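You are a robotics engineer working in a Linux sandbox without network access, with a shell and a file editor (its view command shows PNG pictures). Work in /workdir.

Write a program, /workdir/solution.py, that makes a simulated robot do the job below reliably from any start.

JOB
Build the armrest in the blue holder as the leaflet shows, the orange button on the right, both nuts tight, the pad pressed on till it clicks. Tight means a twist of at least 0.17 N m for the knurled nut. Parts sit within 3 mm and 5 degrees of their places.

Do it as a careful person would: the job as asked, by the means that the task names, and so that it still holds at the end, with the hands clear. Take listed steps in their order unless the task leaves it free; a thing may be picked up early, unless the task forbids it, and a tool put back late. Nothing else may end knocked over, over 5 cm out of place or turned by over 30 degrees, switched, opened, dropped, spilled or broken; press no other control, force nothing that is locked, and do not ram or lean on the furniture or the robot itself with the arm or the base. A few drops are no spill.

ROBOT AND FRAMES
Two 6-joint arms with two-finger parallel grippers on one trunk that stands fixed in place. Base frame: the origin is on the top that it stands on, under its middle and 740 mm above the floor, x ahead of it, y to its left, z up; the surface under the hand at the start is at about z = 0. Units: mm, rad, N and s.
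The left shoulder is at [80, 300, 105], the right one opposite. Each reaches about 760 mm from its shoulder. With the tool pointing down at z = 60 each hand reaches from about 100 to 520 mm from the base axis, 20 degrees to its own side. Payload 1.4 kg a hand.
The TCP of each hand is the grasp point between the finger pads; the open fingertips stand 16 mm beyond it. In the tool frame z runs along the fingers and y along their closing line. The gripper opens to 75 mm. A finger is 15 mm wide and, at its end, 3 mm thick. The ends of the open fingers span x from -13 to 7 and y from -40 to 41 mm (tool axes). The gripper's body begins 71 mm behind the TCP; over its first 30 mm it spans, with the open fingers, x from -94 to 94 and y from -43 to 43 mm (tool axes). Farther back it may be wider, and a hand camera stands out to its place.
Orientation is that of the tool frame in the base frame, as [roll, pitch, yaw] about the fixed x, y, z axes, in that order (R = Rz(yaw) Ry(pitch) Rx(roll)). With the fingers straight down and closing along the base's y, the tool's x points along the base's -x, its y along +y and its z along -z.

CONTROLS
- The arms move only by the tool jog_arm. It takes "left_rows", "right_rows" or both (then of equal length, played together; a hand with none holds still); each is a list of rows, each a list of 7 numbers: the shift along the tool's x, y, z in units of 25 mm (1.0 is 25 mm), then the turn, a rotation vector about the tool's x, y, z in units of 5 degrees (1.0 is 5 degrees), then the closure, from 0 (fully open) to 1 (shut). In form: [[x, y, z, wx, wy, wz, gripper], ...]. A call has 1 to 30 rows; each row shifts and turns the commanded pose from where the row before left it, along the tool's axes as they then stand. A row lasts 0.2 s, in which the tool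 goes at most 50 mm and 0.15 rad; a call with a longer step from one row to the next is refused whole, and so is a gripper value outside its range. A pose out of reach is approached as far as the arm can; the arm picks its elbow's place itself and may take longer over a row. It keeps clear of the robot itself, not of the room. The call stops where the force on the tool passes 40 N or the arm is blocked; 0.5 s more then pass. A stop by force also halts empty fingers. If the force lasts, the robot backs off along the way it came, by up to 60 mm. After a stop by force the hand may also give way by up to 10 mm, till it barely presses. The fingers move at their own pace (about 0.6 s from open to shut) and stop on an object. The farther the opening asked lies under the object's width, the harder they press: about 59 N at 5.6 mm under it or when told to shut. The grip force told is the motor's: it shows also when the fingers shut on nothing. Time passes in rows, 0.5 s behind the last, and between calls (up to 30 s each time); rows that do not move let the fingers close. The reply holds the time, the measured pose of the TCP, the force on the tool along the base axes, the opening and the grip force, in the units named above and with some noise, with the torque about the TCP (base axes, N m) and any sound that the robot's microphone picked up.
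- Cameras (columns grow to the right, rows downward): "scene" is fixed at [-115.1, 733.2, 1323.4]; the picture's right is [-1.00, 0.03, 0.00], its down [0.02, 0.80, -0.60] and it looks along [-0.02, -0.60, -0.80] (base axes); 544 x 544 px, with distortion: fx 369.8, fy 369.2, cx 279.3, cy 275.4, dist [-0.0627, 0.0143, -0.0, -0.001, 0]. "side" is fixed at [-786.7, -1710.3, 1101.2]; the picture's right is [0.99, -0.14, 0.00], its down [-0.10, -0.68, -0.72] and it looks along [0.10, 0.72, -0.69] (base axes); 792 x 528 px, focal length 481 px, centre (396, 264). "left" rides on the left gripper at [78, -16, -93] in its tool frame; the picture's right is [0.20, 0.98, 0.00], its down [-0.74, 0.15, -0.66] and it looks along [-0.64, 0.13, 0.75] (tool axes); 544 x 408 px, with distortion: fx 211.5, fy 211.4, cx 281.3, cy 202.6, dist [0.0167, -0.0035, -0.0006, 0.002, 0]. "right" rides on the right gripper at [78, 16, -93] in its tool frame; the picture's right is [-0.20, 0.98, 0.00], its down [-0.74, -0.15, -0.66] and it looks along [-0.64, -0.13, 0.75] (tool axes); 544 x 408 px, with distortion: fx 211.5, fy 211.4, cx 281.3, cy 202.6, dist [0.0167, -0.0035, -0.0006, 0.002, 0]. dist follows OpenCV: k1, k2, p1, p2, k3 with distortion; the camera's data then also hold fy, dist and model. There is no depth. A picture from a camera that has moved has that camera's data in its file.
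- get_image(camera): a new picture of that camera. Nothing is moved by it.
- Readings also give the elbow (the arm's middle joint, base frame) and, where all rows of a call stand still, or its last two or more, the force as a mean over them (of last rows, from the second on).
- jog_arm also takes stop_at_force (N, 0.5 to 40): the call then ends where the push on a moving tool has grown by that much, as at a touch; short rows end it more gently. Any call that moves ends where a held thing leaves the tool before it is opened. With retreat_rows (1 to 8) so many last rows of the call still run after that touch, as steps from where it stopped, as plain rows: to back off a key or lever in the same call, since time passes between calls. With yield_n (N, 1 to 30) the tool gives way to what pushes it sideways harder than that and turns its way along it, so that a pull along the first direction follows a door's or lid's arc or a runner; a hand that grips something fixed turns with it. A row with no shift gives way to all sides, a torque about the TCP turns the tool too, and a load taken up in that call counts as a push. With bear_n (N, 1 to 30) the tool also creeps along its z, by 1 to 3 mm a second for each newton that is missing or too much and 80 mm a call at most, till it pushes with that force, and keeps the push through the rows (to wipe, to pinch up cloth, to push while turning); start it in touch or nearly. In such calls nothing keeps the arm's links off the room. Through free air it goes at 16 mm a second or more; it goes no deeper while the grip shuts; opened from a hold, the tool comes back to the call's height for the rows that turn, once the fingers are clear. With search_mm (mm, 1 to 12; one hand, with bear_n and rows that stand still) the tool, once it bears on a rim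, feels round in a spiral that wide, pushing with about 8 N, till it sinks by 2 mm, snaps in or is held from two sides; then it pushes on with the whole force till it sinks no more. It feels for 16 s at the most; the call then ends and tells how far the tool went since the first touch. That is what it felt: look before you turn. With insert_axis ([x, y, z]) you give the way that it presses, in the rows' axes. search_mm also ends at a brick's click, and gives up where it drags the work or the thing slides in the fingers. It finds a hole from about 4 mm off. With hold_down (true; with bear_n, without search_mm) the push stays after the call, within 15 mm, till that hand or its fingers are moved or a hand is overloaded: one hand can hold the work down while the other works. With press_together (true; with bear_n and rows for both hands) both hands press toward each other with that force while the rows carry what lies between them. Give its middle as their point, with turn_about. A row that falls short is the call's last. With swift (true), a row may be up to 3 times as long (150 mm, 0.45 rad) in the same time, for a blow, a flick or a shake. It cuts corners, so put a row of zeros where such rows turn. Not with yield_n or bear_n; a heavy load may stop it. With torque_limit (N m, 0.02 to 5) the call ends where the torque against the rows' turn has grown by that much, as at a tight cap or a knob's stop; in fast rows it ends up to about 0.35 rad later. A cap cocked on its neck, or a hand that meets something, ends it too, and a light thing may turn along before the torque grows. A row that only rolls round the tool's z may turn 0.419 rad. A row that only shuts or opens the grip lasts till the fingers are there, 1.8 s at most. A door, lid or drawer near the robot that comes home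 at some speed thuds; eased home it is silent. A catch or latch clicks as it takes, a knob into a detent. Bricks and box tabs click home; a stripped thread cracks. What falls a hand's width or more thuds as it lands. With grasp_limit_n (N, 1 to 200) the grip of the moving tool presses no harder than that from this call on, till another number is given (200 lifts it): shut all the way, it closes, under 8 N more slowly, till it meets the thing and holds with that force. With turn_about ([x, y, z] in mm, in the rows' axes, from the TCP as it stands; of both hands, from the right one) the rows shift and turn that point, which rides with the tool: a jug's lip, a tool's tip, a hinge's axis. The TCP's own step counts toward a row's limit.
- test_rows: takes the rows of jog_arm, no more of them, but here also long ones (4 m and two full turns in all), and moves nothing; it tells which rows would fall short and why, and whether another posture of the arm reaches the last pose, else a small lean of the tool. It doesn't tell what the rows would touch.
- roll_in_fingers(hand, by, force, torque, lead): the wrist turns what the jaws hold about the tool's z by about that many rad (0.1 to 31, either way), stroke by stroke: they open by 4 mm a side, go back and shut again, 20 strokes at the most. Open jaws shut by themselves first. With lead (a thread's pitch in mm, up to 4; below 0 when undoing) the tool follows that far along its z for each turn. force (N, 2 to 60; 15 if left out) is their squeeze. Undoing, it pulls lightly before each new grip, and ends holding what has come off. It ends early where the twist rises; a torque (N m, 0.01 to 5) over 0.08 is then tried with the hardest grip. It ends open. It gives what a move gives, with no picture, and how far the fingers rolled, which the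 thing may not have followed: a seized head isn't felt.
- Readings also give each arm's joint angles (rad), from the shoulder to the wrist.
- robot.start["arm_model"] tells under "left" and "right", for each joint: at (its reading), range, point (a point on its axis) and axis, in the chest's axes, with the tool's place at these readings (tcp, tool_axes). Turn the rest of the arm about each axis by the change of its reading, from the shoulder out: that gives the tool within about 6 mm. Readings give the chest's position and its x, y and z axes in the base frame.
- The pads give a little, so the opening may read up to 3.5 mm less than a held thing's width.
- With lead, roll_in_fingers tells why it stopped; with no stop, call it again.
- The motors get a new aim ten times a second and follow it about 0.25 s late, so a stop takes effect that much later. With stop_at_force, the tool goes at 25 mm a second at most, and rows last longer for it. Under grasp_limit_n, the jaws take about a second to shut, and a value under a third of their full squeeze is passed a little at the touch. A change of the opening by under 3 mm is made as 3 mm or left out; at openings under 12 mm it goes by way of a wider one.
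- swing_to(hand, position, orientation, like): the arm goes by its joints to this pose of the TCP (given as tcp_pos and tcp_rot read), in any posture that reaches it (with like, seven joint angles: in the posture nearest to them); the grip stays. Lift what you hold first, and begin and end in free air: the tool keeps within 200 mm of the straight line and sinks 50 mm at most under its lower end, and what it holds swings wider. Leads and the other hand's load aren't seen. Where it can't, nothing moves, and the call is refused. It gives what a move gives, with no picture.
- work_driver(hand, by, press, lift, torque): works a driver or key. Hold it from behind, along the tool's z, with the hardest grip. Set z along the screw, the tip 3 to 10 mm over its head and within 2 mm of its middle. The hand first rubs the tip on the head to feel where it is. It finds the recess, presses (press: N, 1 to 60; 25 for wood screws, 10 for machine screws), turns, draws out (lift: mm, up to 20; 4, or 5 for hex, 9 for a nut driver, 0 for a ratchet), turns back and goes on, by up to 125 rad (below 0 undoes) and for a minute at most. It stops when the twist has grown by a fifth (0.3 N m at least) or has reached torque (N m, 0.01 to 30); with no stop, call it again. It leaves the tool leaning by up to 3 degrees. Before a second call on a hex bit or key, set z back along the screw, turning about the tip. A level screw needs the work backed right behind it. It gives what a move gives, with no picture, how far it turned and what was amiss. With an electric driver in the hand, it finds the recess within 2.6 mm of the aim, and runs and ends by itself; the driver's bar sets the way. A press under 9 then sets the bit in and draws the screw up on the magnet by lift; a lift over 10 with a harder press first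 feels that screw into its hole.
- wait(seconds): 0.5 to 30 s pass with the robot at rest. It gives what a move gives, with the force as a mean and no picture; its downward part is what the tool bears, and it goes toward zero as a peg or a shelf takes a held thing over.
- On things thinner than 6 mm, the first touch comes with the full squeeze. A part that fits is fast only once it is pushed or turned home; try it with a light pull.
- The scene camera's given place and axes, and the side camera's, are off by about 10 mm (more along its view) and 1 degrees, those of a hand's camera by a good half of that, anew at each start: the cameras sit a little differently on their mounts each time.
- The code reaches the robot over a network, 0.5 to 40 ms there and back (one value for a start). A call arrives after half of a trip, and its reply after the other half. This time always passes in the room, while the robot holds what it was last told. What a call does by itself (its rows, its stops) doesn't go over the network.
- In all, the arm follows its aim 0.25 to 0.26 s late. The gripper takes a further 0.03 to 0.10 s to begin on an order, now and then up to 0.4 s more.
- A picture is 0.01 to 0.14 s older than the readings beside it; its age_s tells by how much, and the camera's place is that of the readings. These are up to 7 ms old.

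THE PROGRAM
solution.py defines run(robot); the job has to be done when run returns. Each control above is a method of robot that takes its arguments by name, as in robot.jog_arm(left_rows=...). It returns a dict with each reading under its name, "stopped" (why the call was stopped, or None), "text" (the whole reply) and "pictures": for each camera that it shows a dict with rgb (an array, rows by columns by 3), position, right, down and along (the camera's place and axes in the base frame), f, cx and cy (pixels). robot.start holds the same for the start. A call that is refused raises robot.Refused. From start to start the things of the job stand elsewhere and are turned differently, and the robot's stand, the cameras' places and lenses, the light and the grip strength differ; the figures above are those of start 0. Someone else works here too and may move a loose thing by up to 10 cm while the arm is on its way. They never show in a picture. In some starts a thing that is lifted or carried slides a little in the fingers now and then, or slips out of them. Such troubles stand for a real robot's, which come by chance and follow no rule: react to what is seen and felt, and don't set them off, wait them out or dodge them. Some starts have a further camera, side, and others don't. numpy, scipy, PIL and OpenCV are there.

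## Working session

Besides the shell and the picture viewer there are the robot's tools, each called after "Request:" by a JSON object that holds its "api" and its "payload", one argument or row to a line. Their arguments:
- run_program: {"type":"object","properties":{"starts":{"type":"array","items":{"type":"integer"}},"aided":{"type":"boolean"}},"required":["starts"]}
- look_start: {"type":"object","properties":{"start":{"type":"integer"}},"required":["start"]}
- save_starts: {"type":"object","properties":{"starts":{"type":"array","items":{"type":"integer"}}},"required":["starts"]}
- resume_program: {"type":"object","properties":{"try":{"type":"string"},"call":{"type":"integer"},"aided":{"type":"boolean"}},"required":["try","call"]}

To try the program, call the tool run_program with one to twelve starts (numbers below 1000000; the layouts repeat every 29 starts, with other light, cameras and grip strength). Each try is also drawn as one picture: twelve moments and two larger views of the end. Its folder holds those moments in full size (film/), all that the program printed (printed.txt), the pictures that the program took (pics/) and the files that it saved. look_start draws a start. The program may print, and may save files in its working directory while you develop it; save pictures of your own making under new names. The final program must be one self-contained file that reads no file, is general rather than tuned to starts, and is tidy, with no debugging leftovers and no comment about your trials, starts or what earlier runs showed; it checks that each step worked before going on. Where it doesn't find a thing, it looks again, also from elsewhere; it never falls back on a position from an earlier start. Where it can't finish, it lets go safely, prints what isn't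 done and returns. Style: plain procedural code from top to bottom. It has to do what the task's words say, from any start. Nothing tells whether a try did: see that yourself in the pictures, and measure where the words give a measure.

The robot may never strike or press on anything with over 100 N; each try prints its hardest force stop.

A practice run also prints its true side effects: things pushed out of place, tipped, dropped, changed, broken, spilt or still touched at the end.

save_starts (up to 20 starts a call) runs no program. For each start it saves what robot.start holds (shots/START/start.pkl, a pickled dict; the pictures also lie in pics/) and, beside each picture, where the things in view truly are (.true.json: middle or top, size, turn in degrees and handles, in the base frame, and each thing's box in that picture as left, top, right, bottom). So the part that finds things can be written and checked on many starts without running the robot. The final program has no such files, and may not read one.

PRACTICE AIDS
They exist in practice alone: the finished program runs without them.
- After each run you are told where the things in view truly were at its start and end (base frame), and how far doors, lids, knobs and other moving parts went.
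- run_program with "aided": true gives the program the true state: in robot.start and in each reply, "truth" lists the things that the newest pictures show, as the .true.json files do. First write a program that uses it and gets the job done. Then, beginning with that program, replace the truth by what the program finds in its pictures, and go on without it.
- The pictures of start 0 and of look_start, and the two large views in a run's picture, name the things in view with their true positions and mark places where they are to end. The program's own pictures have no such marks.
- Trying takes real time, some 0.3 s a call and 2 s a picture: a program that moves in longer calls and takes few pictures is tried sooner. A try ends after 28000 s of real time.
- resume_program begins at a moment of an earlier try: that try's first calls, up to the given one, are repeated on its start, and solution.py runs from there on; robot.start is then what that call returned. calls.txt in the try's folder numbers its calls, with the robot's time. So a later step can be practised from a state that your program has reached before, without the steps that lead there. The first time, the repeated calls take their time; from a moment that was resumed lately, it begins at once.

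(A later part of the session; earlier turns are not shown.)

```bash
cd /workdir && cat src/a_geo.py src/b_shapes.py src/c_parts.py
```

```text
"""Builds the armrest in the blue holder, step by step as the leaflet shows.

The hand cameras calibrate the arms and find the parts by matching edge models.
Every part is then picked up, measured in the fingers and guided onto its seat.
Units are mm, rad, N and s; poses are 4 x 4 matrices in the base frame.
"""
import itertools
from types import SimpleNamespace

import cv2
import numpy as np
from scipy.sparse.csgraph import dijkstra
from scipy.spatial import ConvexHull
from scipy.spatial.transform import Rotation

DEG = np.pi / 180
UP = np.array([0., 0., 1.])
HANDS = ("left", "right")
OTHER = {"left": "right", "right": "left"}

state = SimpleNamespace(robot=None, reading=None, arms={}, things={}, missing={}, fitted=[], stopovers={}, clicks=0,
                        rng=np.random.default_rng(0))


class Trouble(Exception):
    """A step did not go as planned."""


# ---------------------------------------------------------------- geometry

def turn(axis, angle):
    """Rotation matrices about the x (0), y (1) or z (2) axis."""
    angle = np.asarray(angle, float)
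    i, j = (axis + 1) % 3, (axis + 2) % 3
    R = np.zeros(angle.shape + (3, 3))
    R[..., axis, axis] = 1
    R[..., i, i] = R[..., j, j] = np.cos(angle)
    R[..., j, i] = np.sin(angle)
    R[..., i, j] = -R[..., j, i]
    return R


def frame(p=(0, 0, 0), R=np.eye(3)):
    p = np.asarray(p, float)
    T = np.zeros(np.broadcast_shapes(p.shape[:-1], R.shape[:-2]) + (4, 4))
    T[..., :3, :3], T[..., :3, 3], T[..., 3, 3] = R, p, 1
    return T


def inverse(T):
    R = np.swapaxes(T[..., :3, :3], -1, -2)
    return frame(-(R @ T[..., :3, 3:])[..., 0], R)


def carry(T, points):
    return np.asarray(points, float) @ np.swapaxes(T[..., :3, :3], -1, -2) + (
        T[..., None, :3, 3] if T.ndim > 2 else T[:3, 3])


def shifted(T, by):
    return frame(T[..., :3, 3] + by, T[..., :3, :3])


def nudged(T, d):
    """T shifted by d[:3] and turned by d[3:] about its own origin, both along the base axes."""
    return frame(T[:3, 3] + d[:3], Rotation.from_rotvec(d[3:]).as_matrix() @ T[:3, :3])


def gap(A, B):
    """The nudge that takes pose A to pose B."""
    return np.r_[B[:3, 3] - A[:3, 3], Rotation.from_matrix(B[:3, :3] @ A[:3, :3].T).as_rotvec()]


def unit(v):
    return v / np.maximum(np.linalg.norm(v, axis=-1, keepdims=True), 1e-9)


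def norm(v):
    return np.linalg.norm(v, axis=-1)


def heading(T):
    return np.arctan2(T[1, 0], T[0, 0])


def pointing(yaw, lean, roll=0.):
    """Tool axes: fingers down, leaned towards the direction yaw, then rolled about themselves."""
    return turn(2, yaw) @ turn(1, np.pi - np.asarray(lean)) @ turn(2, roll)


# ---------------------------------------------------------------- arm kinematics

MIRROR = {"left": -1, "right": 1}
FOOT = {"left": np.array([60., 300., 105.]), "right": np.array([60., -300., 105.])}
UPPER_ARM, FOREARM, WRIST, TOOL = 264., np.array([-60., 0., 245.]), 74., np.array([44., 0., 166.35])
LOWEST = np.array([-2.4, -1.3, .5, -1.5, .3, -2.0])
HIGHEST = np.array([2.4, 2.0, 2.85, 1.5, 2.84, 2.0])
LINK_MASS = (0., 1.47, .98, .47, .4, .7)

# What the readings leave out: joint offsets, sag under load, gear slack, and the seats of the camera and the arm.
OFFSET, SAG, SLACK, MOUNT, SEAT = (slice(i, i + 6) for i in range(0, 30, 6))
USUAL_ERRORS = np.r_[np.zeros(6), 0, .0009, .0005, .0085, .017, 0, -.0025, -.0008, -.0004, -.001, -.0014, -.0012, np.zeros(12)]
ERROR_SPREAD = np.r_[np.full(6, .04), 1e-5, .001, .002, .004, .005, 1e-5, np.full(6, .0006),
                     7, 5, 7, .007, .007, .007, 8, 5, 5, .015, .015, 1e-5]


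def foot_of(hand, as_read):
    """Where the arm is mounted, as the robot's readings take it or as the cameras have found it."""
    return frame(FOOT[hand]) if as_read else nudged(frame(FOOT[hand]), state.arms[hand].errors[SEAT])


def linkage(hand, q, as_read=False):
    """A point on each joint's axis, the axes and the tool pose, for one or many sets of joint angles."""
    s, q, foot = MIRROR[hand], np.asarray(q, float), foot_of(hand, as_read)
    R = foot[:3, :3] @ turn(2, s * q[..., 0])
    swing_axis, pitch_axis, shoulder = s * R[..., 2], R[..., 1], foot[:3, 3] + 20 * R[..., 0]
    R = R @ turn(1, q[..., 1])
    elbow = shoulder + UPPER_ARM * R[..., 2]
    R = R @ turn(1, q[..., 2])
    wrist = elbow + R @ FOREARM
    R = R @ turn(1, q[..., 3])
    centre, swivel_axis = wrist + WRIST * R[..., 2], s * R[..., 0]
    R = R @ turn(0, s * (q[..., 4] - np.pi / 2)) @ turn(2, s * q[..., 5])
    points = np.stack([foot[:3, 3] + 0 * shoulder, shoulder, elbow, wrist, centre, centre], -2)
    axes = np.stack([swing_axis, pitch_axis, pitch_axis, pitch_axis, swivel_axis, s * R[..., 2]], -2)
    return points, axes, frame(centre + R @ TOOL, R)


def solve_joints(hand, T, as_read=False):
    """Joint angles for one or many tool poses; where the arm is too short, the elbow comes out beyond its limit."""
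    T = inverse(foot_of(hand, as_read)) @ T
    s, R = MIRROR[hand], T[..., :3, :3]
    w = T[..., :3, 3] - R @ TOOL
    swing = np.arctan2(w[..., 1], w[..., 0])
    M = turn(2, -swing) @ R
    pitch = (np.arctan2(M[..., 0, 2], M[..., 2, 2]) + 1) % (2 * np.pi) - 1
    r, z = norm(w[..., :2]) - 20 - WRIST * np.sin(pitch), w[..., 2] - WRIST * np.cos(pitch)
    length = norm(FOREARM)
    cosine = (r * r + z * z - UPPER_ARM ** 2 - length ** 2) / (2 * UPPER_ARM * length)
    bend = np.arccos(np.clip(cosine, -1, 1))
    shoulder = np.arctan2(r, z) - np.arctan2(length * np.sin(bend), UPPER_ARM + length * np.cos(bend))
    elbow = bend - np.arctan2(FOREARM[0], FOREARM[2])
    return np.stack([s * swing, shoulder, elbow, pitch - shoulder - elbow,
                     np.pi / 2 - s * np.arcsin(np.clip(M[..., 1, 2], -1, 1)),
                     s * np.arctan2(M[..., 1, 0], M[..., 1, 1])], -1)


def jacobian(hand, q, point):
    """How a point on the tool shifts and turns with each joint (6 x 6)."""
    points, axes, _ = linkage(hand, q)
    return np.c_[np.cross(axes, point - points), axes].T


def load_torque(hand, q, burden):
    """The torque (N m) on each joint from a burden: a mass (kg) times its place [x, y, z, 1] in the tool frame."""
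    points, axes, T = linkage(hand, q)
    return (np.cross((T @ burden)[..., None, :3] - burden[3] * points, -9.81e-3 * UP) * axes).sum(-1)


def own_weight(hand, q, burden):
    """The torque (N m) that the weight of the arm and of its burden puts on each joint."""
    points, axes, T = linkage(hand, q)
    middles = (points + np.roll(points, -1, -2)) / 2
    middles[..., 5, :] = points[..., 5, :] + 80 * T[..., :3, 2]
    mass = np.array(LINK_MASS)[:, None]
    beyond = np.flip(np.cumsum(np.flip(mass * middles, -2), -2), -2) - np.cumsum(mass[::-1], 0)[::-1] * points
    return (np.cross(beyond, -9.81e-3 * UP) * axes).sum(-1) + load_torque(hand, q, burden)


# ---------------------------------------------------------------- shapes

def block(x, y, z):
    """Corners of a box; a single number stands for a width that is centred on zero."""
    spans = [(-s / 2, s / 2) if np.isscalar(s) else s for s in (x, y, z)]
    return np.array(list(itertools.product(*spans)), float)


def circle(x, y, z, diameter, sides=20):
    a = np.arange(sides) * 2 * np.pi / sides
    return np.c_[x + diameter / 2 * np.cos(a), y + diameter / 2 * np.sin(a), z + 0 * a]


def peg(x, y, *levels):
    """Corners of an upright round piece, given as (height, diameter) levels."""
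    return np.vstack([circle(x, y, z, diameter) for z, diameter in levels])


def oblong(x, y, z):
    return block(x, y, (z, z))[[0, 4, 6, 2]]


def rounded(x, y, z, radius):
    """Corners of a box from height zero to z whose edges are all rounded."""
    a, b = (angles.ravel() for angles in np.meshgrid(*[np.arange(4) * np.pi / 6] * 2))
    bulge = np.unique(np.c_[np.cos(a) * np.cos(b), np.cos(a) * np.sin(b), np.sin(a)].round(6), axis=0)
    return np.vstack([corner + np.sign(corner) * (bulge - 1) * radius for corner in block(x, y, z)]) + UP * z / 2


def tube(x, y, z, radius):
    """Corners of a box from height zero to z whose upright edges are rounded."""
    corners = rounded(x, y, z, radius)
    return np.c_[corners[:, :2], np.where(corners[:, 2] > z / 2, z, 0)][abs(abs(corners[:, 2] - z / 2) - z / 2 + radius) < .01]


def bevelled(x, y, z, bevel):
    """Corners of a box whose top edges are cut off."""
    return np.vstack([block(x, y, (z[0], z[1] - bevel)), oblong(np.add(x, (bevel, -bevel)), np.add(y, (bevel, -bevel)), z[1])])


def facets(corners):
    """The planes of a convex piece and its edges, each with the normals of the faces on both sides."""
    hull = ConvexHull(corners)
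    edges = []
    for i, (triangle, neighbours) in enumerate(zip(hull.simplices, hull.neighbors)):
        for k, j in enumerate(neighbours):
            if i < j and hull.equations[i, :3] @ hull.equations[j, :3] < .999:
                edges.append((*corners[np.delete(triangle, k)], hull.equations[i, :3], hull.equations[j, :3]))
    return np.unique(hull.equations.round(4), axis=0), edges


def depth(pieces, points):
    """How far the points lie outside the nearest convex piece (below zero: inside)."""
    return np.min([(points @ planes[:, :-1].T + planes[:, -1]).max(-1) for planes in pieces], 0)


def shape(*pieces, rims=(), spacing=5., edges_above=-np.inf, tilts=(), leans=(), centre=None, coiled=False, shiny=False, deck=0., **traits):
    """A solid of convex pieces, with points along its edges and along the rims of its holes."""
    solids, edges = zip(*map(facets, pieces))
    edges = sum(edges, [])
    for rim, side in rims:
        edges += [(a, b, side, side) for a, b in zip(rim, np.roll(rim, 1, 0))]
    rows = []
    for a, b, n1, n2 in edges:
        count = max(1, round(norm(b - a) / spacing))
        rows += [(a + (b - a) * (i + .5) / count, unit(b - a), n1, n2, np.full(3, norm(b - a) / count))
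                 for i in range(count)]
    at, along, n1, n2, length = np.array(rows).transpose(1, 0, 2)
    on_rim = (n1 == n2).all(1)
    angles = (np.arange(8)[:, None, None] + .5) * np.pi / 4
    buried = (depth(solids, at + .4 * (np.cos(angles) * n1 + np.sin(angles) * np.cross(along, n1))) < 0).sum(0)
    sharp = on_rim | ((n1 * n2).sum(1) < .82)
    keep = (on_rim | np.where(sharp, (buried != 4) & (buried < 8), buried <= 4)) & (at[:, 2] > edges_above)
    corners = np.vstack(pieces)
    middle = (corners.min(0) + corners.max(0)) / 2
    outline = np.vstack([corners, at[keep]])
    outline = outline[np.unique((outline / 12).round(), axis=0, return_index=True)[1]]
    rests = [turn(axis, angle * DEG) for axis, angle in [(0, 0), *tilts, *leans]]
    rests = [frame(-np.r_[(R @ middle)[:2], (corners @ R[2]).min()], R) for R in rests]
    return SimpleNamespace(pieces=solids, rests=rests[:1 + len(tilts)], leans=rests[1 + len(tilts):], centre=middle if centre is None else np.array(centre, float),
                            corners=corners, middle=middle, reach=norm(corners - middle).max(), outline=outline,
                           at=at[keep], along=along[keep], n1=n1[keep], n2=n2[keep], sharp=sharp[keep] & (not coiled), coiled=coiled, shiny=shiny, deck=deck,
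                           length=length[keep, 0], on_rim=on_rim[keep], **traits)


# ---------------------------------------------------------------- the things on the table

def site(point, axis, width, bite, dislike=0.):
    """A place to grip: the fingers close along that axis, and the point lies bite mm beyond the TCP."""
    return SimpleNamespace(point=np.array(point, float), axis=axis, width=width, bite=bite, dislike=dislike)


STUD_X, BUTTON_X, HEAD_TOP, STUD_TOP = 75., 47., 101., 135.
ROUND = 24
SHAPES = {
    "holder": shape(block((-26.5, 134), 95, (0, 11.7)), bevelled((-20, -4), (-41, 41), (11.7, 42), 2),
                    *[bevelled((-4, 30), y, (11.7, 42), 2) for y in ((25.7, 41), (-41, -25.7))],
                    *[peg(x, 0, (11.7, 7.8), (23.3, 7.8), (26, 4.4)) for x in (60, 100)],
                    *[block((43, 66.5), y, (0, 7.8)) for y in ((47.5, 70), (-70, -47.5))],
                    *[peg(55.5, y, (7.8, 10), (10, 10)) for y in (59, -59)], spins=1, deck=11.7),
    "bracket": shape(block((3, 120), 50, (0, 6)), block(6, 50, (0, 48)),
                     np.vstack([block(6, 40, (48, 163)), oblong(2.5, 36.5, 165)]),
                     rims=[(circle(x, 0, 6, 9.5), UP) for x in (60, 100)], spins=1, mass=.55, shiny=True, centre=(28, 0, 44), tilts=[(0, 90), (0, -90), (1, -90)],
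                     sites=[site((0, 0, z), 0, 6, 2) for z in (75, 110, 145)] + [site((0, 0, z), 1, 40, 6) for z in (75, 110, 145)]
                     + [site((x, 0, 3), 2, 6, 2) for x in (40, 80)] + [site((0, 0, 30), 1, 50, 6), site((35, 0, 4), 1, 50, 12, 5)]),
    "sleeve": shape(rounded(54, 24, 40, 2), spacing=4, spins=2, mass=.04, tilts=[(0, 90), (1, 90)],
                    rims=[(oblong(40.7, 6.6, z), side * UP) for z, side in ((40, 1), (0, -1))],
                    sites=[site((x, 0, 22), 1, 24, 5) for x in (-10, 0, 10)] + [site((0, 0, 22), 0, 54, 8, .3)]),
    "column": shape(tube(56.1, 26.1, 95, 1.8), block(176, 40, (95, HEAD_TOP)),
                    *[peg(x, 0, (HEAD_TOP, 13.8), (121, 13.8)) for x in (STUD_X, -STUD_X)],
                    *[peg(x, 0, (121, 5.5), (133.7, 5.5), (STUD_TOP, 4)) for x in (STUD_X, -STUD_X)],
                    rims=[(circle(BUTTON_X, 0, z, 21.3), side * UP) for z, side in ((HEAD_TOP, 1), (95, -1))],
                    spins=1, mass=.15, centre=(0, 0, 65), tilts=[(0, 85.7), (0, -85.7)],
                    sites=[site((x, 0, 98), 1, 40, 3, .3) for x in (0, -25, 25, -55, 55)] + [site((0, 0, z), axis, width, bite)
                           for z in (45, 65) for axis, width, bite in ((1, 26, 4), (0, 56, 7))]),
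    "button": shape(peg(0, 0, (0, 14), (2.8, 20), (22, 20)), peg(0, 0, (22, 28), (30, 28)),
                    peg(0, 0, (30, 6), (35.3, 6), (37.2, 3.8)), spacing=3, spins=ROUND, mass=.015,
                    tilts=[(0, 78.5), (0, 162)],
                    sites=[site((0, 0, 27), 1, 28, 11)]),
    "spring": shape(peg(0, 0, (0, 10.8), (11.5, 10.8)), spacing=1.5, spins=ROUND, mass=.002, coiled=True, tilts=[(0, 90)],
                    sites=[site((0, 0, 8.5), 1, 10.8, 12.5), site((0, 0, 5.75), 2, 11.5, 14, 4), site((0, 0, 5.75), 2, 11.5, 17, 8)]),
    "cover": shape(block(183, 47, (0, 26)), rims=[(circle(x, 0, 26, 7.6), UP) for x in (STUD_X, -STUD_X)],
                   spins=2, mass=.06, tilts=[(0, 90)], sites=[site((x, 0, 15), 1, 47, 6) for x in (0, -30, 30, -60, 60)]),
    "nut": shape(peg(0, 0, (.1, 22.5), (10.9, 22.5)), spacing=3, spins=ROUND, mass=.02, tilts=[(0, 90)], leans=[(0, 36)],
                 rims=[(circle(0, 0, z, 6.5), side * UP) for z, side in ((11, 1), (0, -1))],
                 sites=[site((0, 0, 7.5), 1, 21.8, 11.5), site((0, 0, 9), 1, 21.8, 12.5, 4)]),
    "pad": shape(rounded(215, 58, 31, 4.7), spins=2, mass=.1, tilts=[(0, 90)], sites=[site((x, 0, 17), 1, 58, 6) for x in (0, -35, 35, -70, 70)]),
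    "stand": shape(block(120, 70, (0, 11.7)), block(38.5, 5, (11.7, 31)), spins=2, deck=11.7),
    "board": shape(block(210, 50, (0, 8)), spins=2, deck=8.),
    "leaflet": shape(np.vstack([block((-96, 96), 420, (0, 4)), oblong((57, 61), 420, 258)]), spacing=10, spins=1),
    "wall": shape(block((0, 50), 3000, (0, 900)), spacing=500),
}
FLAT_TOPS = {"bracket": 6., "column": HEAD_TOP, "button": 30., "cover": 26.}
KINDS = {name: name.split()[-1] for name in ("leaflet", "holder", "pad", "column", "cover", "button", "sleeve", "board", "stand",
                                             "bracket", "first nut", "second nut", "spring")}

# Brightness, redness and yellowness against the table's, as logarithms, and how much each of them varies.
COLOURS = {
    "table": ((-.05, 0, 0), (.2, .017, .03)),
    "holder": ((-.35, -.3, -.45), (.35, .06, .08)),
    "bracket": ((.16, -.095, -.175), (.45, .028, .048)),
    "sleeve": ((.1, -.072, -.108), (.4, .027, .045)),
    "column": ((-.97, -.085, -.175), (.3, .045, .075)),
    "button": ((-.35, .32, .47), (.45, .09, .17)),
    "spring": ((0, -.08, -.15), (.35, .03, .055)),
    "cover": ((-.05, -.124, -.245), (.28, .02, .035)),
    "nut": ((-.42, .1, .56), (.4, .05, .18)),
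    "pad": ((-.84, -.11, -.22), (.28, .03, .045)),
    "stand": ((-.05, .052, .14), (.24, .02, .042)),
    "board": ((.1, .035, .106), (.2, .018, .042)),
}
```

```bash
cd /workdir && cat src/d_arm.py src/g_plan.py
```

```text
# ---------------------------------------------------------------- the robot's own body

FULL_OPENING, CAMERA_PLACE = 75., np.array([77.5, 16.05, -93.4])
FINGER_LEVELS = ((15.6, (-6.7, 5), (0, 2.9)), (-11.6, (-30.4, 5.4), (.9, 7.4)), (-38, (-54.6, 5.5), (2.6, 18.3)),
                 (-54, (-92, 6), (3, 26)))
FINGER = [np.vstack([oblong(x, y, z) for z, x, y in pair]) for pair in zip(FINGER_LEVELS, FINGER_LEVELS[1:])]
FINGERS = {side: shape(*[piece * (1, side, 1) for piece in FINGER], spacing=3, edges_above=-34) for side in (1, -1)}
FINGER_BALLS = np.array([(x, thick / 2, z, thick / 2) for z, back, thick in (
    (14.2, -8, 3), (9, -12.5, 4), (2, -18.5, 5.2), (-7, -26.5, 6.8), (-18, -36, 10), (-30, -47, 15), (-43, -68, 21))
    for x in np.linspace(back + thick / 2, 5.4 - thick / 2, 3 + (z < 0))])
BODY_BALLS = np.array([(x, y, -72, 18) for x in (-80, -57, -33, -10) for y in (-32, -11, 11, 32)]
                      + [(-44, 0, z, 38) for z in (-110, -140, -170)]
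                      + [(x, 0, -122 + x / 6, 14) for x in (0, 22, 44, 66)], float)
# Spheres round the links: the joint before, the distances along the link and towards its back, and the radius.
UPPER_ARM_RADIUS = 50.
LINK_BALLS = np.array([(3, 37, 0, 40), (3, 74, 0, 38), (3, 74, 42, 36), (3, 74, 68, 38), (3, 35, 38, 32)]
                      + [(2, 252 - 40 * i, 9.8 * i, 40) for i in range(6)] + [(2, 20, 35, 46)]
                      + [(1, 44 * i, 0, UPPER_ARM_RADIUS) for i in range(1, 7)])
SURE_RADIUS, LOW_THINGS = 230., 16.
BEARINGS = turn(2, np.arange(-60, 61, 10) * DEG)[..., 0].T
PARKED = np.array([-1., -.55, 1.72, 1.35, 1.57, 0.])
WRIST_OFF_AXIS = 65.  # any nearer to the first joint's axis, and the tool's pose no longer tells where the elbow is
MAST = np.vstack([(0, 0, 0, 60), np.linspace((0, 0, 40, 32), (0, 0, 160, 32), 4), np.linspace((-14, 0, 100, 32), (-164, 0, 518, 32), 11),
                  (-162, 0, 580, 45), (-162, 0, 650, 45), (-89, 0, 588, 45)])
FIXTURES = [np.array([[*FOOT[hand][:2], z, 62] for z in (0, 50, 100)]) for hand in HANDS] + [MAST]
FOOT_PLATES, BARRED_TO_HANDS = (
    [SimpleNamespace(shape=shape(box), pose=frame(FOOT[hand] * (1, 1, 0)), hand=None) for hand in HANDS]
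    for box in (block(84, 210, (0, 22)), block(84, 222, (0, 66))))


def hand_balls(hand, opening):
    """Spheres (x, y, z, radius in tool axes) that stand for the gripper and its camera."""
    finger = FINGER_BALLS + (0, opening / 2, 0, 0)
    return np.vstack([finger, finger * (1, -1, 1, 1), BODY_BALLS, (86, 18 * MIRROR[hand], -104, 22)])


def arm_balls(hand, q, opening):
    """Centres and radii of the spheres that stand for a whole arm, for one or many sets of joint angles."""
    points, axes, T = linkage(hand, q)
    balls = hand_balls(hand, opening)
    starts = points[..., LINK_BALLS[:, 0].astype(int), :]
    along = unit(points[..., LINK_BALLS[:, 0].astype(int) + 1, :] - starts)
    links = starts + LINK_BALLS[:, 1:2] * along + LINK_BALLS[:, 2:3] * np.cross(along, axes[..., 1:2, :])
    return np.concatenate([carry(T, balls[:, :3]), links], -2), np.r_[balls[:, 3], LINK_BALLS[:, 3]]


def padded(centres, radii):
    """Fewer and larger spheres for an arm, which the other arm's must not touch."""
    links = len(radii) - len(LINK_BALLS)
    kept = np.r_[1:links:3, links:len(radii)]
    return centres[..., kept, :], (radii + 12 + np.r_[np.zeros(links), 35 * (LINK_BALLS[:, 0] == 2)])[kept]


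def room_to(things, centres, radii, table=0.):
    """The distance of each sphere from the nearest of the things and from a table at that height."""
    room = centres[..., 2] - radii - table
    radii = np.broadcast_to(radii, room.shape)
    for thing in things:
        local = carry(inverse(thing.pose), centres)
        near = norm(local - thing.shape.middle) < thing.shape.reach + radii + 40
        if near.any():
            room[near] = np.minimum(room[near], depth(thing.shape.pieces, local[near]) - radii[near])
    return room


def room_between(centres, radii, balls):
    """The least distance between each set of spheres and some fixed spheres."""
    squares = (centres ** 2).sum(-1)[..., None] - 2 * centres @ balls[:, :3].T + (balls[:, :3] ** 2).sum(-1)
    return (np.sqrt(np.maximum(squares, 0)) - balls[:, 3] - radii[:, None]).min((-1, -2))


def standing(*but):
    """The things that have been found and that no hand holds."""
    return [thing for thing in state.things.values() if thing.hand is None and not any(thing is b for b in but)]


def robot_room(hand, q, centres, radii, other_q=None):
    """The distance of an arm's spheres from the mast, the arms' feet, its own axis and the other arm."""
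    arm, other = state.arms[hand], state.arms[OTHER[hand]]
    balls = np.column_stack(padded(*arm_balls(other.hand, other.q if other_q is None else other_q, other.opening)))
    grip, (points, _, tool) = slice(-len(LINK_BALLS)), linkage(hand, q)
    as_read = carry(linkage(hand, q - arm.errors[OFFSET], as_read=True)[2] @ inverse(tool), centres[..., grip, :])
    return np.min([room_between(centres, radii, MAST), norm(points[..., 4, :2] - FOOT[hand][:2]) - WRIST_OFF_AXIS,
                   room_between(centres, radii + 25, FIXTURES[HANDS.index(other.hand)]),
                   room_between(centres[..., :-13, :], radii[:-13] + 10, FIXTURES[HANDS.index(hand)]),
                   room_between(*padded(centres, radii), balls),
                   room_to(BARRED_TO_HANDS, as_read, radii[grip], -np.inf).min(-1)], 0)


def room_to_unseen(hand, centres, radii):
    """The distance of an arm's spheres from wherever the things that have not been found might stand."""
    height = max([SHAPES[KINDS[name]].corners[:, 2].max() for name in state.missing if name != "leaflet"], default=0)
    room = (centres[..., 2] - radii - height)[..., radii < UPPER_ARM_RADIUS].min(-1)
    if "leaflet" in state.missing:
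        room = np.minimum(room, (state.sure_room - centres @ BEARINGS - radii[:, None]).min((-1, -2)))
    return room


def travel_room(hand, q):
    """The free room round the arm, and round what it holds, at each set of joint angles."""
    arm, other = state.arms[hand], state.arms[OTHER[hand]]
    centres, radii = arm_balls(hand, q, arm.opening)
    others = standing() + ([SimpleNamespace(shape=other.load.shape, pose=other.pose @ other.load.pose)] if other.load else [])
    room = np.min([room_to(others, centres, radii, LOW_THINGS).min(-1), robot_room(hand, q, centres, radii),
                   room_to_unseen(hand, centres, radii)], 0)
    if arm.load:
        outline = carry(linkage(hand, q)[2] @ arm.load.pose, arm.load.shape.outline)
        balls = np.vstack(FIXTURES + [np.column_stack(arm_balls(other.hand, other.q, other.opening))[1::2]])
        room = np.min([room, room_to(others, outline, 0.).min(-1),
                       room_between(outline, np.full(outline.shape[-2], 5.), balls)], 0)
    return room


# ---------------------------------------------------------------- calibration model

GEAR_PLAY = np.array([.0028, .001, .0012, .0012, .0016, .0012])


def true_angles(hand, motors, way, burden):
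    """Where the links are when the motors read so and last went that way."""
    errors = state.arms[hand].errors
    return motors + errors[OFFSET] + errors[SAG] * own_weight(hand, motors, burden) + errors[SLACK] * way


def motor_angles(hand, q, way=0.):
    motors = q - state.arms[hand].errors[OFFSET]
    return motors + q - true_angles(hand, motors, way, state.arms[hand].burden)


def joint_margin(hand, q):
    """How far the motors stay from their limits (below zero: out of reach)."""
    motors = q - state.arms[hand].errors[OFFSET]
    return np.minimum(motors - LOWEST, HIGHEST - motors).min(-1)


def tool_reading(reading, hand):
    return frame(reading[hand + "_tcp_pos"], Rotation.from_euler("xyz", reading[hand + "_tcp_rot"]).as_matrix())


def note(reading):
    """Takes over a reply's readings."""
    state.reading = reading
    for hand, arm in state.arms.items():
        read = shifted(tool_reading(reading, hand), -arm.bias)
        motors = solve_joints(hand, read, as_read=True)
        arm.way = np.clip(arm.way + (motors - arm.motors) / GEAR_PLAY, -1, 1)
        arm.motors, arm.read, arm.opening = motors, read, reading[hand + "_width"]
        arm.q = true_angles(hand, motors, arm.way, arm.burden)
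        arm.pose = linkage(hand, arm.q)[2]
    return reading


def connect(robot):
    """Sets up the arms' records; the tool's place reads with a steady bias, which the camera's place does not have."""
    state.robot, state.things, state.missing, state.fitted = robot, {}, dict.fromkeys(KINDS), []
    for hand in HANDS:
        picture, read = robot.start["pictures"][hand], tool_reading(robot.start, hand)
        mount = frame(CAMERA_PLACE * (1, MIRROR[hand], 1), (inverse(read) @ camera_place(picture))[:3, :3])
        state.arms[hand] = SimpleNamespace(
            hand=hand, errors=USUAL_ERRORS.copy(), motors=np.zeros(6), way=np.zeros(6), closure=0., load=None, grip=0.,
            burden=np.zeros(4), stance=None, visited=[PARKED], stops=[], lag=USUAL_LAG.copy(), lag_doubt=np.diag(LAG_SPREAD ** 2),
            mount=mount, bias=(read @ mount)[:3, 3] - picture["position"], size=picture["rgb"].shape,
            lens=np.array([[picture["f"], 0, picture["cx"]], [0, picture.get("fy", picture["f"]), picture["cy"]], [0, 0, 1]]),
            dist=np.array(picture.get("dist", np.zeros(5)), float))
    note(robot.start)
    for arm in state.arms.values():
        arm.command, arm.way = arm.read, np.zeros(6)
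    balls = np.vstack([np.column_stack(arm_balls(hand, state.arms[hand].q, FULL_OPENING)) for hand in HANDS]
                      + [np.r_[FOOT[hand], SURE_RADIUS] for hand in HANDS])
    state.sure_room = (balls[:, :3] @ BEARINGS + balls[:, 3:]).max(0)  # no wall can be nearer than what the arms take up


# ---------------------------------------------------------------- moving

# A soft joint rests away from its command by its friction, a bias, its give under the hand's weight and under the load,
# and the further friction that comes with the torque on it.
STIFFNESS = np.array([80., 80., 80., 10., 10., 10.])
LANDING_SPREAD = np.array([.0025, .003, .004, .003, .0025, .0025])
USUAL_LAG = np.r_[.0075, .0044, .0072, .011, .011, .0115, 0, .002, 0, 0, 0, 0, .08, 1, 1]
LAG_SPREAD = np.r_[np.full(6, .002), np.full(6, .007), .05, .3, .25]
HAND_WEIGHT, GEAR_LOSS, LOAD_FIGURE = np.array([0., 0., -40., 1.]), np.array([0, .174, .135, .055, .163, 0]), 13


def lag_terms(hand, motors, ways):
    """What each of the arm's lag figures adds to the command, for the motors to get there going those ways."""
    burden = state.arms[hand].burden
    torques = [-load_torque(hand, motors, HAND_WEIGHT), -load_torque(hand, motors, burden),
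               ways * GEAR_LOSS * abs(own_weight(hand, motors, burden))]
    return np.concatenate([np.eye(6) * ways[..., None], np.eye(6) + 0 * ways[..., None],
                           np.stack(torques, -1) / STIFFNESS[:, None]], -1)


def learn_lag(hand, command, ways, moved):
    """Updates the lag figures from where the joints that were to move have come to rest; slow moves tell most."""
    arm, used = state.arms[hand], ways != 0
    terms = lag_terms(hand, arm.motors, ways)[used]
    seen = (command - arm.motors + .003 * ways * (moved * ways < .001))[used]
    fading = .04 * (np.arange(len(arm.lag)) < 12)
    lag = arm.lag + fading * (USUAL_LAG - arm.lag)
    doubt = arm.lag_doubt + np.diag(fading * LAG_SPREAD ** 2)
    spread = terms @ doubt @ terms.T + np.diag(((1.5 * LANDING_SPREAD) ** 2 + (.08 * moved) ** 2)[used])
    gain, most = doubt @ terms.T @ np.linalg.inv(spread), 2.5 * np.sqrt(np.diag(spread))
    arm.lag, arm.lag_doubt = lag + gain @ (seen - terms @ lag).clip(-most, most), doubt - gain @ terms @ doubt


def forget_lag(arm, figure):
    arm.lag_doubt[figure], arm.lag_doubt[:, figure] = 0, 0
    arm.lag[figure], arm.lag_doubt[figure, figure] = USUAL_LAG[figure], LAG_SPREAD[figure] ** 2


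def spaced(hand, start, waypoints, pace):
    """Motor angles, one set for each row, along straight lines in joint space through the waypoints."""
    path = []
    for last, goal in zip([start, *waypoints], waypoints):
        poses = linkage(hand, np.linspace(last, goal, 9), as_read=True)[2]
        steps = np.array([gap(a, b) for a, b in zip(poses, poses[1:])])
        count = int(8 * max(norm(steps[:, :3]).max() / 48, norm(steps[:, 3:]).max() / .145) / pace) + 1
        path += list(np.linspace(last, goal, count + 1)[1:])


def rows_for(hand, commands):
    """Rows that lead the commanded pose through the motor angles."""
    arm, rows = state.arms[hand], []
    path = spaced(hand, solve_joints(hand, arm.command, as_read=True), commands, 1.)
    for T in linkage(hand, path, as_read=True)[2]:
        step = inverse(arm.command) @ T
        shift, spin = step[:3, 3].round(1), Rotation.from_matrix(step[:3, :3]).as_rotvec().round(4)
        arm.command = arm.command @ frame(shift, Rotation.from_rotvec(spin).as_matrix())
        rows.append([*shift / 25, *spin / (5 * DEG), arm.closure])
    return rows


def command_anew(hand):
    """Sets the commanded pose afresh, to hold the arm where it is, after rows that were not carried out."""
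    arm = state.arms[hand]
    motors = (arm.motors + lag_terms(hand, arm.motors, np.zeros(6)) @ arm.lag).clip(LOWEST, HIGHEST)
    for T in (linkage(hand, motors, as_read=True)[2], arm.read):
        arm.command = T
        try:
            return note(state.robot.swing_to(hand=hand, position=list(T[:3, 3] + arm.bias), like=list(np.insert(motors, 2, 0)),
                                             orientation=list(Rotation.from_matrix(T[:3, :3]).as_euler("xyz"))))
        except state.robot.Refused:
            continue
    return None


def play(hand, rows, **options):
    """Sends the rows; returns why they were cut short, if they were."""
    for first in range(0, len(rows), 30):
        try:
            reply = note(state.robot.jog_arm(**{hand + "_rows": rows[first:first + 30]}, **options))
        except state.robot.Refused:
            command_anew(hand)
            return "refused"
        state.clicks += "snap" in reply["text"].partition("heard:")[2]
        if reply["stopped"] or "out of reach" in reply["text"]:
            state.arms[hand].stops.append(state.arms[hand].pose)
            command_anew(hand)
            return reply["stopped"] or "out of reach"
    return None


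def still(hand, count):
    return [[0.] * 6 + [state.arms[hand].closure]] * count


def drive(hand, path, free=True, forces=np.zeros(3), at=np.zeros(3), **options):
    """Leads the motors along a path, each command ahead by the joint's lag; in free air that lag is learnt.

    With forces, one for each pose on the path, the arm also pushes that way at that point.
    """
    arm = state.arms[hand]
    trail = np.vstack([arm.motors, path])
    ways = np.sign(np.diff(trail, axis=0).round(4))
    pushing = forces @ jacobian(hand, arm.q, at)[:3] / 1000 / STIFFNESS
    commands = path + pushing + lag_terms(hand, path, ways) @ arm.lag
    taking_up_friction = commands[0] - path[0] + arm.motors
    commands = np.vstack([taking_up_friction, commands]).clip(LOWEST - .03, HIGHEST + .03)
    stopped = play(hand, rows_for(hand, commands) + still(hand, 1), **options)
    if free and not stopped:
        learn_lag(hand, commands[-1], ways[-1] * (ways[-1] == ways[-2:][0]), (arm.motors - trail[-3:][0]))
    return stopped


# ---------------------------------------------------------------- finding a way

EFFORT = np.array([1.5, 1.5, 1.2, .8, .8, .5])


def detours(hand, start, goal):
    """Joint angles to try a way round by: above the two ends, then ever farther from the straight line."""
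    raised = [solve_joints(hand, shifted(T, UP * rise - back * T[:3, 2])) for rise, back in (
        (40, 0), (0, 50), (90, 0), (50, 50), (160, 0), (120, 50)) for T in linkage(hand, np.array([start, goal]))[2]]
    spread = state.rng.normal(size=(900, 6)) * (.4, .35, .35, .35, .35, .5) - (0, .35, .1, .1, 0, 0)
    between = start + (goal - start) * state.rng.uniform(-.3, 1.3, (900, 1)).clip(0, 1)
    aims = np.vstack([raised, state.arms[hand].visited[:-13:-1], between + spread * .25 * np.linspace(3, 12, 900)[:, None] ** state.rng.random((900, 1)) ** .5])
    return aims[joint_margin(hand, aims) > .02]


def route(hand, goal, wanted=22.):
    """Waypoints in joint space to the goal, clear of all that is known: free legs grow from both ends until they meet."""
    start = state.arms[hand].q
    ends = np.array([start, goal])
    end_room = travel_room(hand, ends)

    def reach(a, b):
        """How far the straight line keeps the wanted room, or near the ends the room that those have."""
        line = np.linspace(a, b, int(abs(b - a).max() / .03) + 3)
        needed = np.minimum(wanted, (end_room - 1 + 40 * abs(line[:, None] - ends).max(-1)).min(-1))
        blocked = np.flatnonzero(travel_room(hand, line) < needed)
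        return line[blocked[0] * 2 // 3] if len(blocked) else b

    def shortened(path):
        points, kept = [*np.concatenate([np.linspace(a, b, 3, False) for a, b in zip(path, path[1:])]), path[-1]], [0]
        while kept[-1] < len(points) - 1:
            onward = range(len(points) - 1, kept[-1], -1)
            kept.append(next((i for i in onward if reach(points[kept[-1]], points[i]) is points[i]), kept[-1] + 1))
        return [points[i] for i in kept]

    if reach(start, goal) is goal:
        return [goal]
    trees, aims = ([[start]], [[goal]]), detours(hand, start, goal)
    for aim in (aim for batch in np.array_split(aims, 30) for aim in batch[travel_room(hand, batch) > wanted]):
        paths = [min(tree, key=lambda path: norm((path[-1] - aim) * EFFORT)) for tree in trees]
        tips = [reach(path[-1], aim) for path in paths]
        if tips[0] is tips[1]:
            return shortened(shortened(paths[1] + [aim] + paths[0][::-1])[::-1])[1:]
        for tree, path, tip in zip(trees, paths, tips):
            if abs(tip - path[-1]).max() > .1:
                tree.append(path + [tip])
    if wanted > 10:
        return route(hand, goal, wanted / 2)
    raise Trouble(f"no free way for the {hand} arm")


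def travel(hand, q):
    """Moves the arm through free air to these joint angles."""
    arm = state.arms[hand]
    waypoints = route(hand, q)
    arm.visited += waypoints
    if drive(hand, spaced(hand, arm.motors, list(motor_angles(hand, np.array(waypoints))), .55 if arm.load else .85)):
        raise Trouble(f"the {hand} arm was stopped on its way")


# ---------------------------------------------------------------- choosing grips

BACK_OFF, RISKY = 42., 30.
SIGHT_LINE = np.linspace(CAMERA_PLACE, (0, 0, 12), 15)[5:-2]
SPARES = np.array([18., 12., 6.])  # by how much the fingers open beyond a part: the widest that there is room for
SWING_LOAD = 2.  # kg mm about the closing line that count as one unit of cost, since they make a part swing in the fingers


def opening_for(width, spare=SPARES[0]):
    return min(width + spare, FULL_OPENING)


def backed(T, by=BACK_OFF):
    """The tool drawn back along its fingers."""
    return shifted(T, -by * T[..., :3, 2])


def spun(shape, pose):
    """All poses in which the shape looks the same, along a new last batch axis."""
    return pose[..., None, :, :] @ frame(R=turn(2, np.arange(shape.spins) * 2 * np.pi / shape.spins))


def ease(room, radii):
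    """The room round spheres as a share of what they should have: little for a fingertip, more for the bulk."""
    return (room / np.minimum(1 + .6 * radii, 12)).min(-1)


def grips(shape):
    """The ways to grip a shape that stay clear of it, as a table of hand, width, dislike and tool pose in the shape's frame."""
    found, closing = [], (turn(2, -np.pi / 2), np.eye(3), turn(0, np.pi / 2))
    for hand, place in itertools.product(HANDS, shape.sites):
        flips = (0, np.pi) if shape.spins == 1 or place.axis == 2 else (0,)
        leans = np.arange(72 // (shape.spins if place.axis == 2 else 1)) * 5 * DEG
        R = np.concatenate([closing[place.axis] @ turn(2, flip) @ turn(1, leans) for flip in flips])
        holds, balls = frame(place.point - R @ (-1, 0, place.bite), R), hand_balls(hand, opening_for(place.width))
        centres = carry(np.array([holds, backed(holds, BACK_OFF / 2), backed(holds)]), balls[:, :3])
        clear = ease(depth(shape.pieces, centres) - balls[:, 3], balls[:, 3]).min(0)
        found += [(hand, place.width, place.dislike + 1 / min(room, 1), hold) for room, hold in zip(clear, holds) if room > .5]
    return np.array(found, [("hand", "U5"), ("width", float), ("dislike", float), ("hold", float, (4, 4))])


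def along_path(tools, path):
    """The tool poses drawn back and raised by each pair of distances on the path, along a new first axis."""
    return np.array([shifted(backed(tools, back), UP * rise) for back, rise in path])


def awkwardness(hand, tools, path, opening, things, mass=0.):
    """A cost for the path at each tool pose: over RISKY if it is barely within reach or clear, infinite if it is not.

    Poses cost more if the mass makes the arm sag far, if the camera's view is barred or if the hand was stopped at a like one.
    """
    flat = tools.reshape(-1, 4, 4)
    cost = np.full(len(flat), np.inf)
    able = np.flatnonzero(carry(flat, np.array([(86., 0, -104), (-80, 0, -72)]))[..., 2].min(1) > 18)
    able = able[joint_margin(hand, solve_joints(hand, flat[able])) > 0]
    for batch in np.array_split(able, len(able) // 300 + 1):
        q = solve_joints(hand, along_path(flat[batch], path))
        margin = joint_margin(hand, q).min(0)
        batch, q, margin = batch[margin > .03], q[:, margin > .03], margin[margin > .03]
        centres, radii = arm_balls(hand, q, opening)
        room = ease(room_to(things, centres, radii), radii).min(0)
        clear = room > .2
        room = np.minimum(room[clear], robot_room(hand, q[:, clear], centres[:, clear], radii, PARKED).min(0) / 20)
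        risk = RISKY * (room < .45) + RISKY * (margin[clear] < .06)
        sag = mass / 9.81e-3 * (load_torque(hand, q[0, clear], np.array([0, 0, 0, 1.])) ** 2 / STIFFNESS).sum(-1)
        blind = room_to(things, carry(flat[batch[clear]], SIGHT_LINE * (1, MIRROR[hand], 1)), 3., -np.inf).min(-1) < 0
        cramp = 1 / room.clip(.1, 1.5) + .15 / margin[clear].clip(None, .35)
        cost[batch[clear]] = np.where(room > .2, cramp + risk + (sag / 40) ** 4 + 3 * blind, np.inf)
    marks = np.array([(0., 0, 0), (0, 0, -80), (0, 60, 0)])
    for stop in state.arms[hand].stops:
        cost[able] += 6 * np.exp(-(norm(carry(flat[able], marks) - carry(stop, marks)).max(-1) / 80) ** 2)
    return cost.reshape(tools.shape[:-2])


def hold_costs(shape, choices, poses, things, rise=40., spare=SPARES[0]):
    """The cost of each grip for a shape at these poses and their likes, if it comes from or goes up by rise."""
    path, likes = ((0, 0), (BACK_OFF / 2, 0), (BACK_OFF, 0), (0, rise / 2), (0, rise)), spun(shape, poses)
    levers = np.cross(choices["hold"][:, :3, 1], shape.centre - carry(choices["hold"], (0, 0, 5))[:, 0])
    costs = abs(likes[..., 2, :3] @ levers.T) * shape.mass / SWING_LOAD
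    for hand, width in np.unique(choices[["hand", "width"]]):
        same = (choices["hand"] == hand) & (choices["width"] == width)
        tools = likes[..., None, :, :] @ choices["hold"][same]
        costs[..., same] += awkwardness(hand, tools, path, opening_for(width, spare), things, shape.mass)
    return costs


def seat_costs(shape, choices, goal, things, rise):
    """The cost of each grip at the seat, where the fingers may have to open less than usual."""
    wide, narrow = (hold_costs(shape, choices, goal, things, rise, spare).min(0) for spare in SPARES[[0, -1]])
    return np.minimum(wide, narrow + 6)


def free_spots(thing, count, kinds):
    """Random poses for the thing on free parts of the table, in the ways to rest that have these numbers."""
    rests, kinds = np.array(thing.shape.rests), state.rng.choice(kinds, 24 * count)
    places = state.rng.uniform((130, -450, 0), (540, 450, 0), (len(kinds), 3))
    poses = frame(places, turn(2, state.rng.uniform(0, 2 * np.pi, len(kinds)))) @ rests[kinds]
    outlines = carry(poses, thing.shape.outline[::3])
    room = np.minimum(room_to(standing(thing) + FOOT_PLATES, outlines, 0., -np.inf),
                      room_to([state.things["holder"]], outlines, 14., -np.inf))
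    on_table = depth([state.table], outlines[..., :2]).max(-1) < -10
    return poses[on_table & (room.min(-1) > 25) & (norm(outlines[..., :2]).min(-1) > 100)][:count]


def stopovers(thing, choices, ends, things, count):
    """Free spots at which a grip that suits one end of the move (given by its costs there) suits the spot, too."""
    like_now = rest_like(thing.shape, thing.pose)
    spots, chosen = free_spots(thing, count * 6, [0, like_now, *range(len(thing.shape.rests) if like_now else 1)]), []
    for costs in ends:
        able = np.flatnonzero(costs < costs.min() + RISKY / 2)
        few = choices[state.rng.permutation(able)[:max(3, 24 // thing.shape.spins)]]
        chosen += list(np.argsort(hold_costs(thing.shape, few, spots, things).min((1, 2)))[:count // 2])
    return list(spots[np.unique(chosen)])


def plan_move(thing, goal, rise, later):
    """The first move of the easiest way to the goal, which may lead over places where the thing is gripped anew.

    If the things as they will stand later are given, the thing is only to be set aside until then.
    """
    shape, choices, now = thing.shape, grips(thing.shape), standing(thing)
    always = now + [other for other in later if not any(other is present for present in now)]
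    taking = hold_costs(shape, choices, thing.pose, now)
    poses, costs = [thing.pose, goal], [taking.min(0), seat_costs(shape, choices, goal, later or now, rise)]
    if not np.isfinite(np.min(costs, 1)).all():
        raise Trouble(f"no hand can take the {thing.name} to its seat")
    for count, enough in ((0, 8), (30, 14), (50, 24), (80, 45), (120, np.inf)):
        if count:
            spots = stopovers(thing, choices, costs[:2], always, count // (4 if shape.spins == ROUND else 1))
            spots += state.stopovers.pop(thing.name, [])
            for first in range(0, len(spots), 10):
                costs += list(hold_costs(shape, choices, np.array(spots[first:first + 10]), always).min(1))
            poses += spots
        table = np.array(costs)
        moves = np.array([(row + table + choices["dislike"]).min(1) for row in table])
        moves[1, 0] += np.inf if later else 0
        lengths, onward = dijkstra(moves, indices=1, return_predecessors=True)
        if lengths[0] < enough:
            break
    else:
        raise Trouble(f"no grip on the {thing.name} leads to its seat")
    best = (table[0] + table[onward[0]] + choices["dislike"]).argmin()
    state.stopovers[thing.name] = [poses[onward[onward[0]]]] if onward[onward[0]] > 1 else []
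    hand, width, _, hold = choices[best]
    return SimpleNamespace(hand=str(hand), width=width, hold=spun(shape, np.eye(4))[taking[:, best].argmin()] @ hold,
                           goal=poses[onward[0]] if onward[0] > 1 else None, cost=lengths[0])
```

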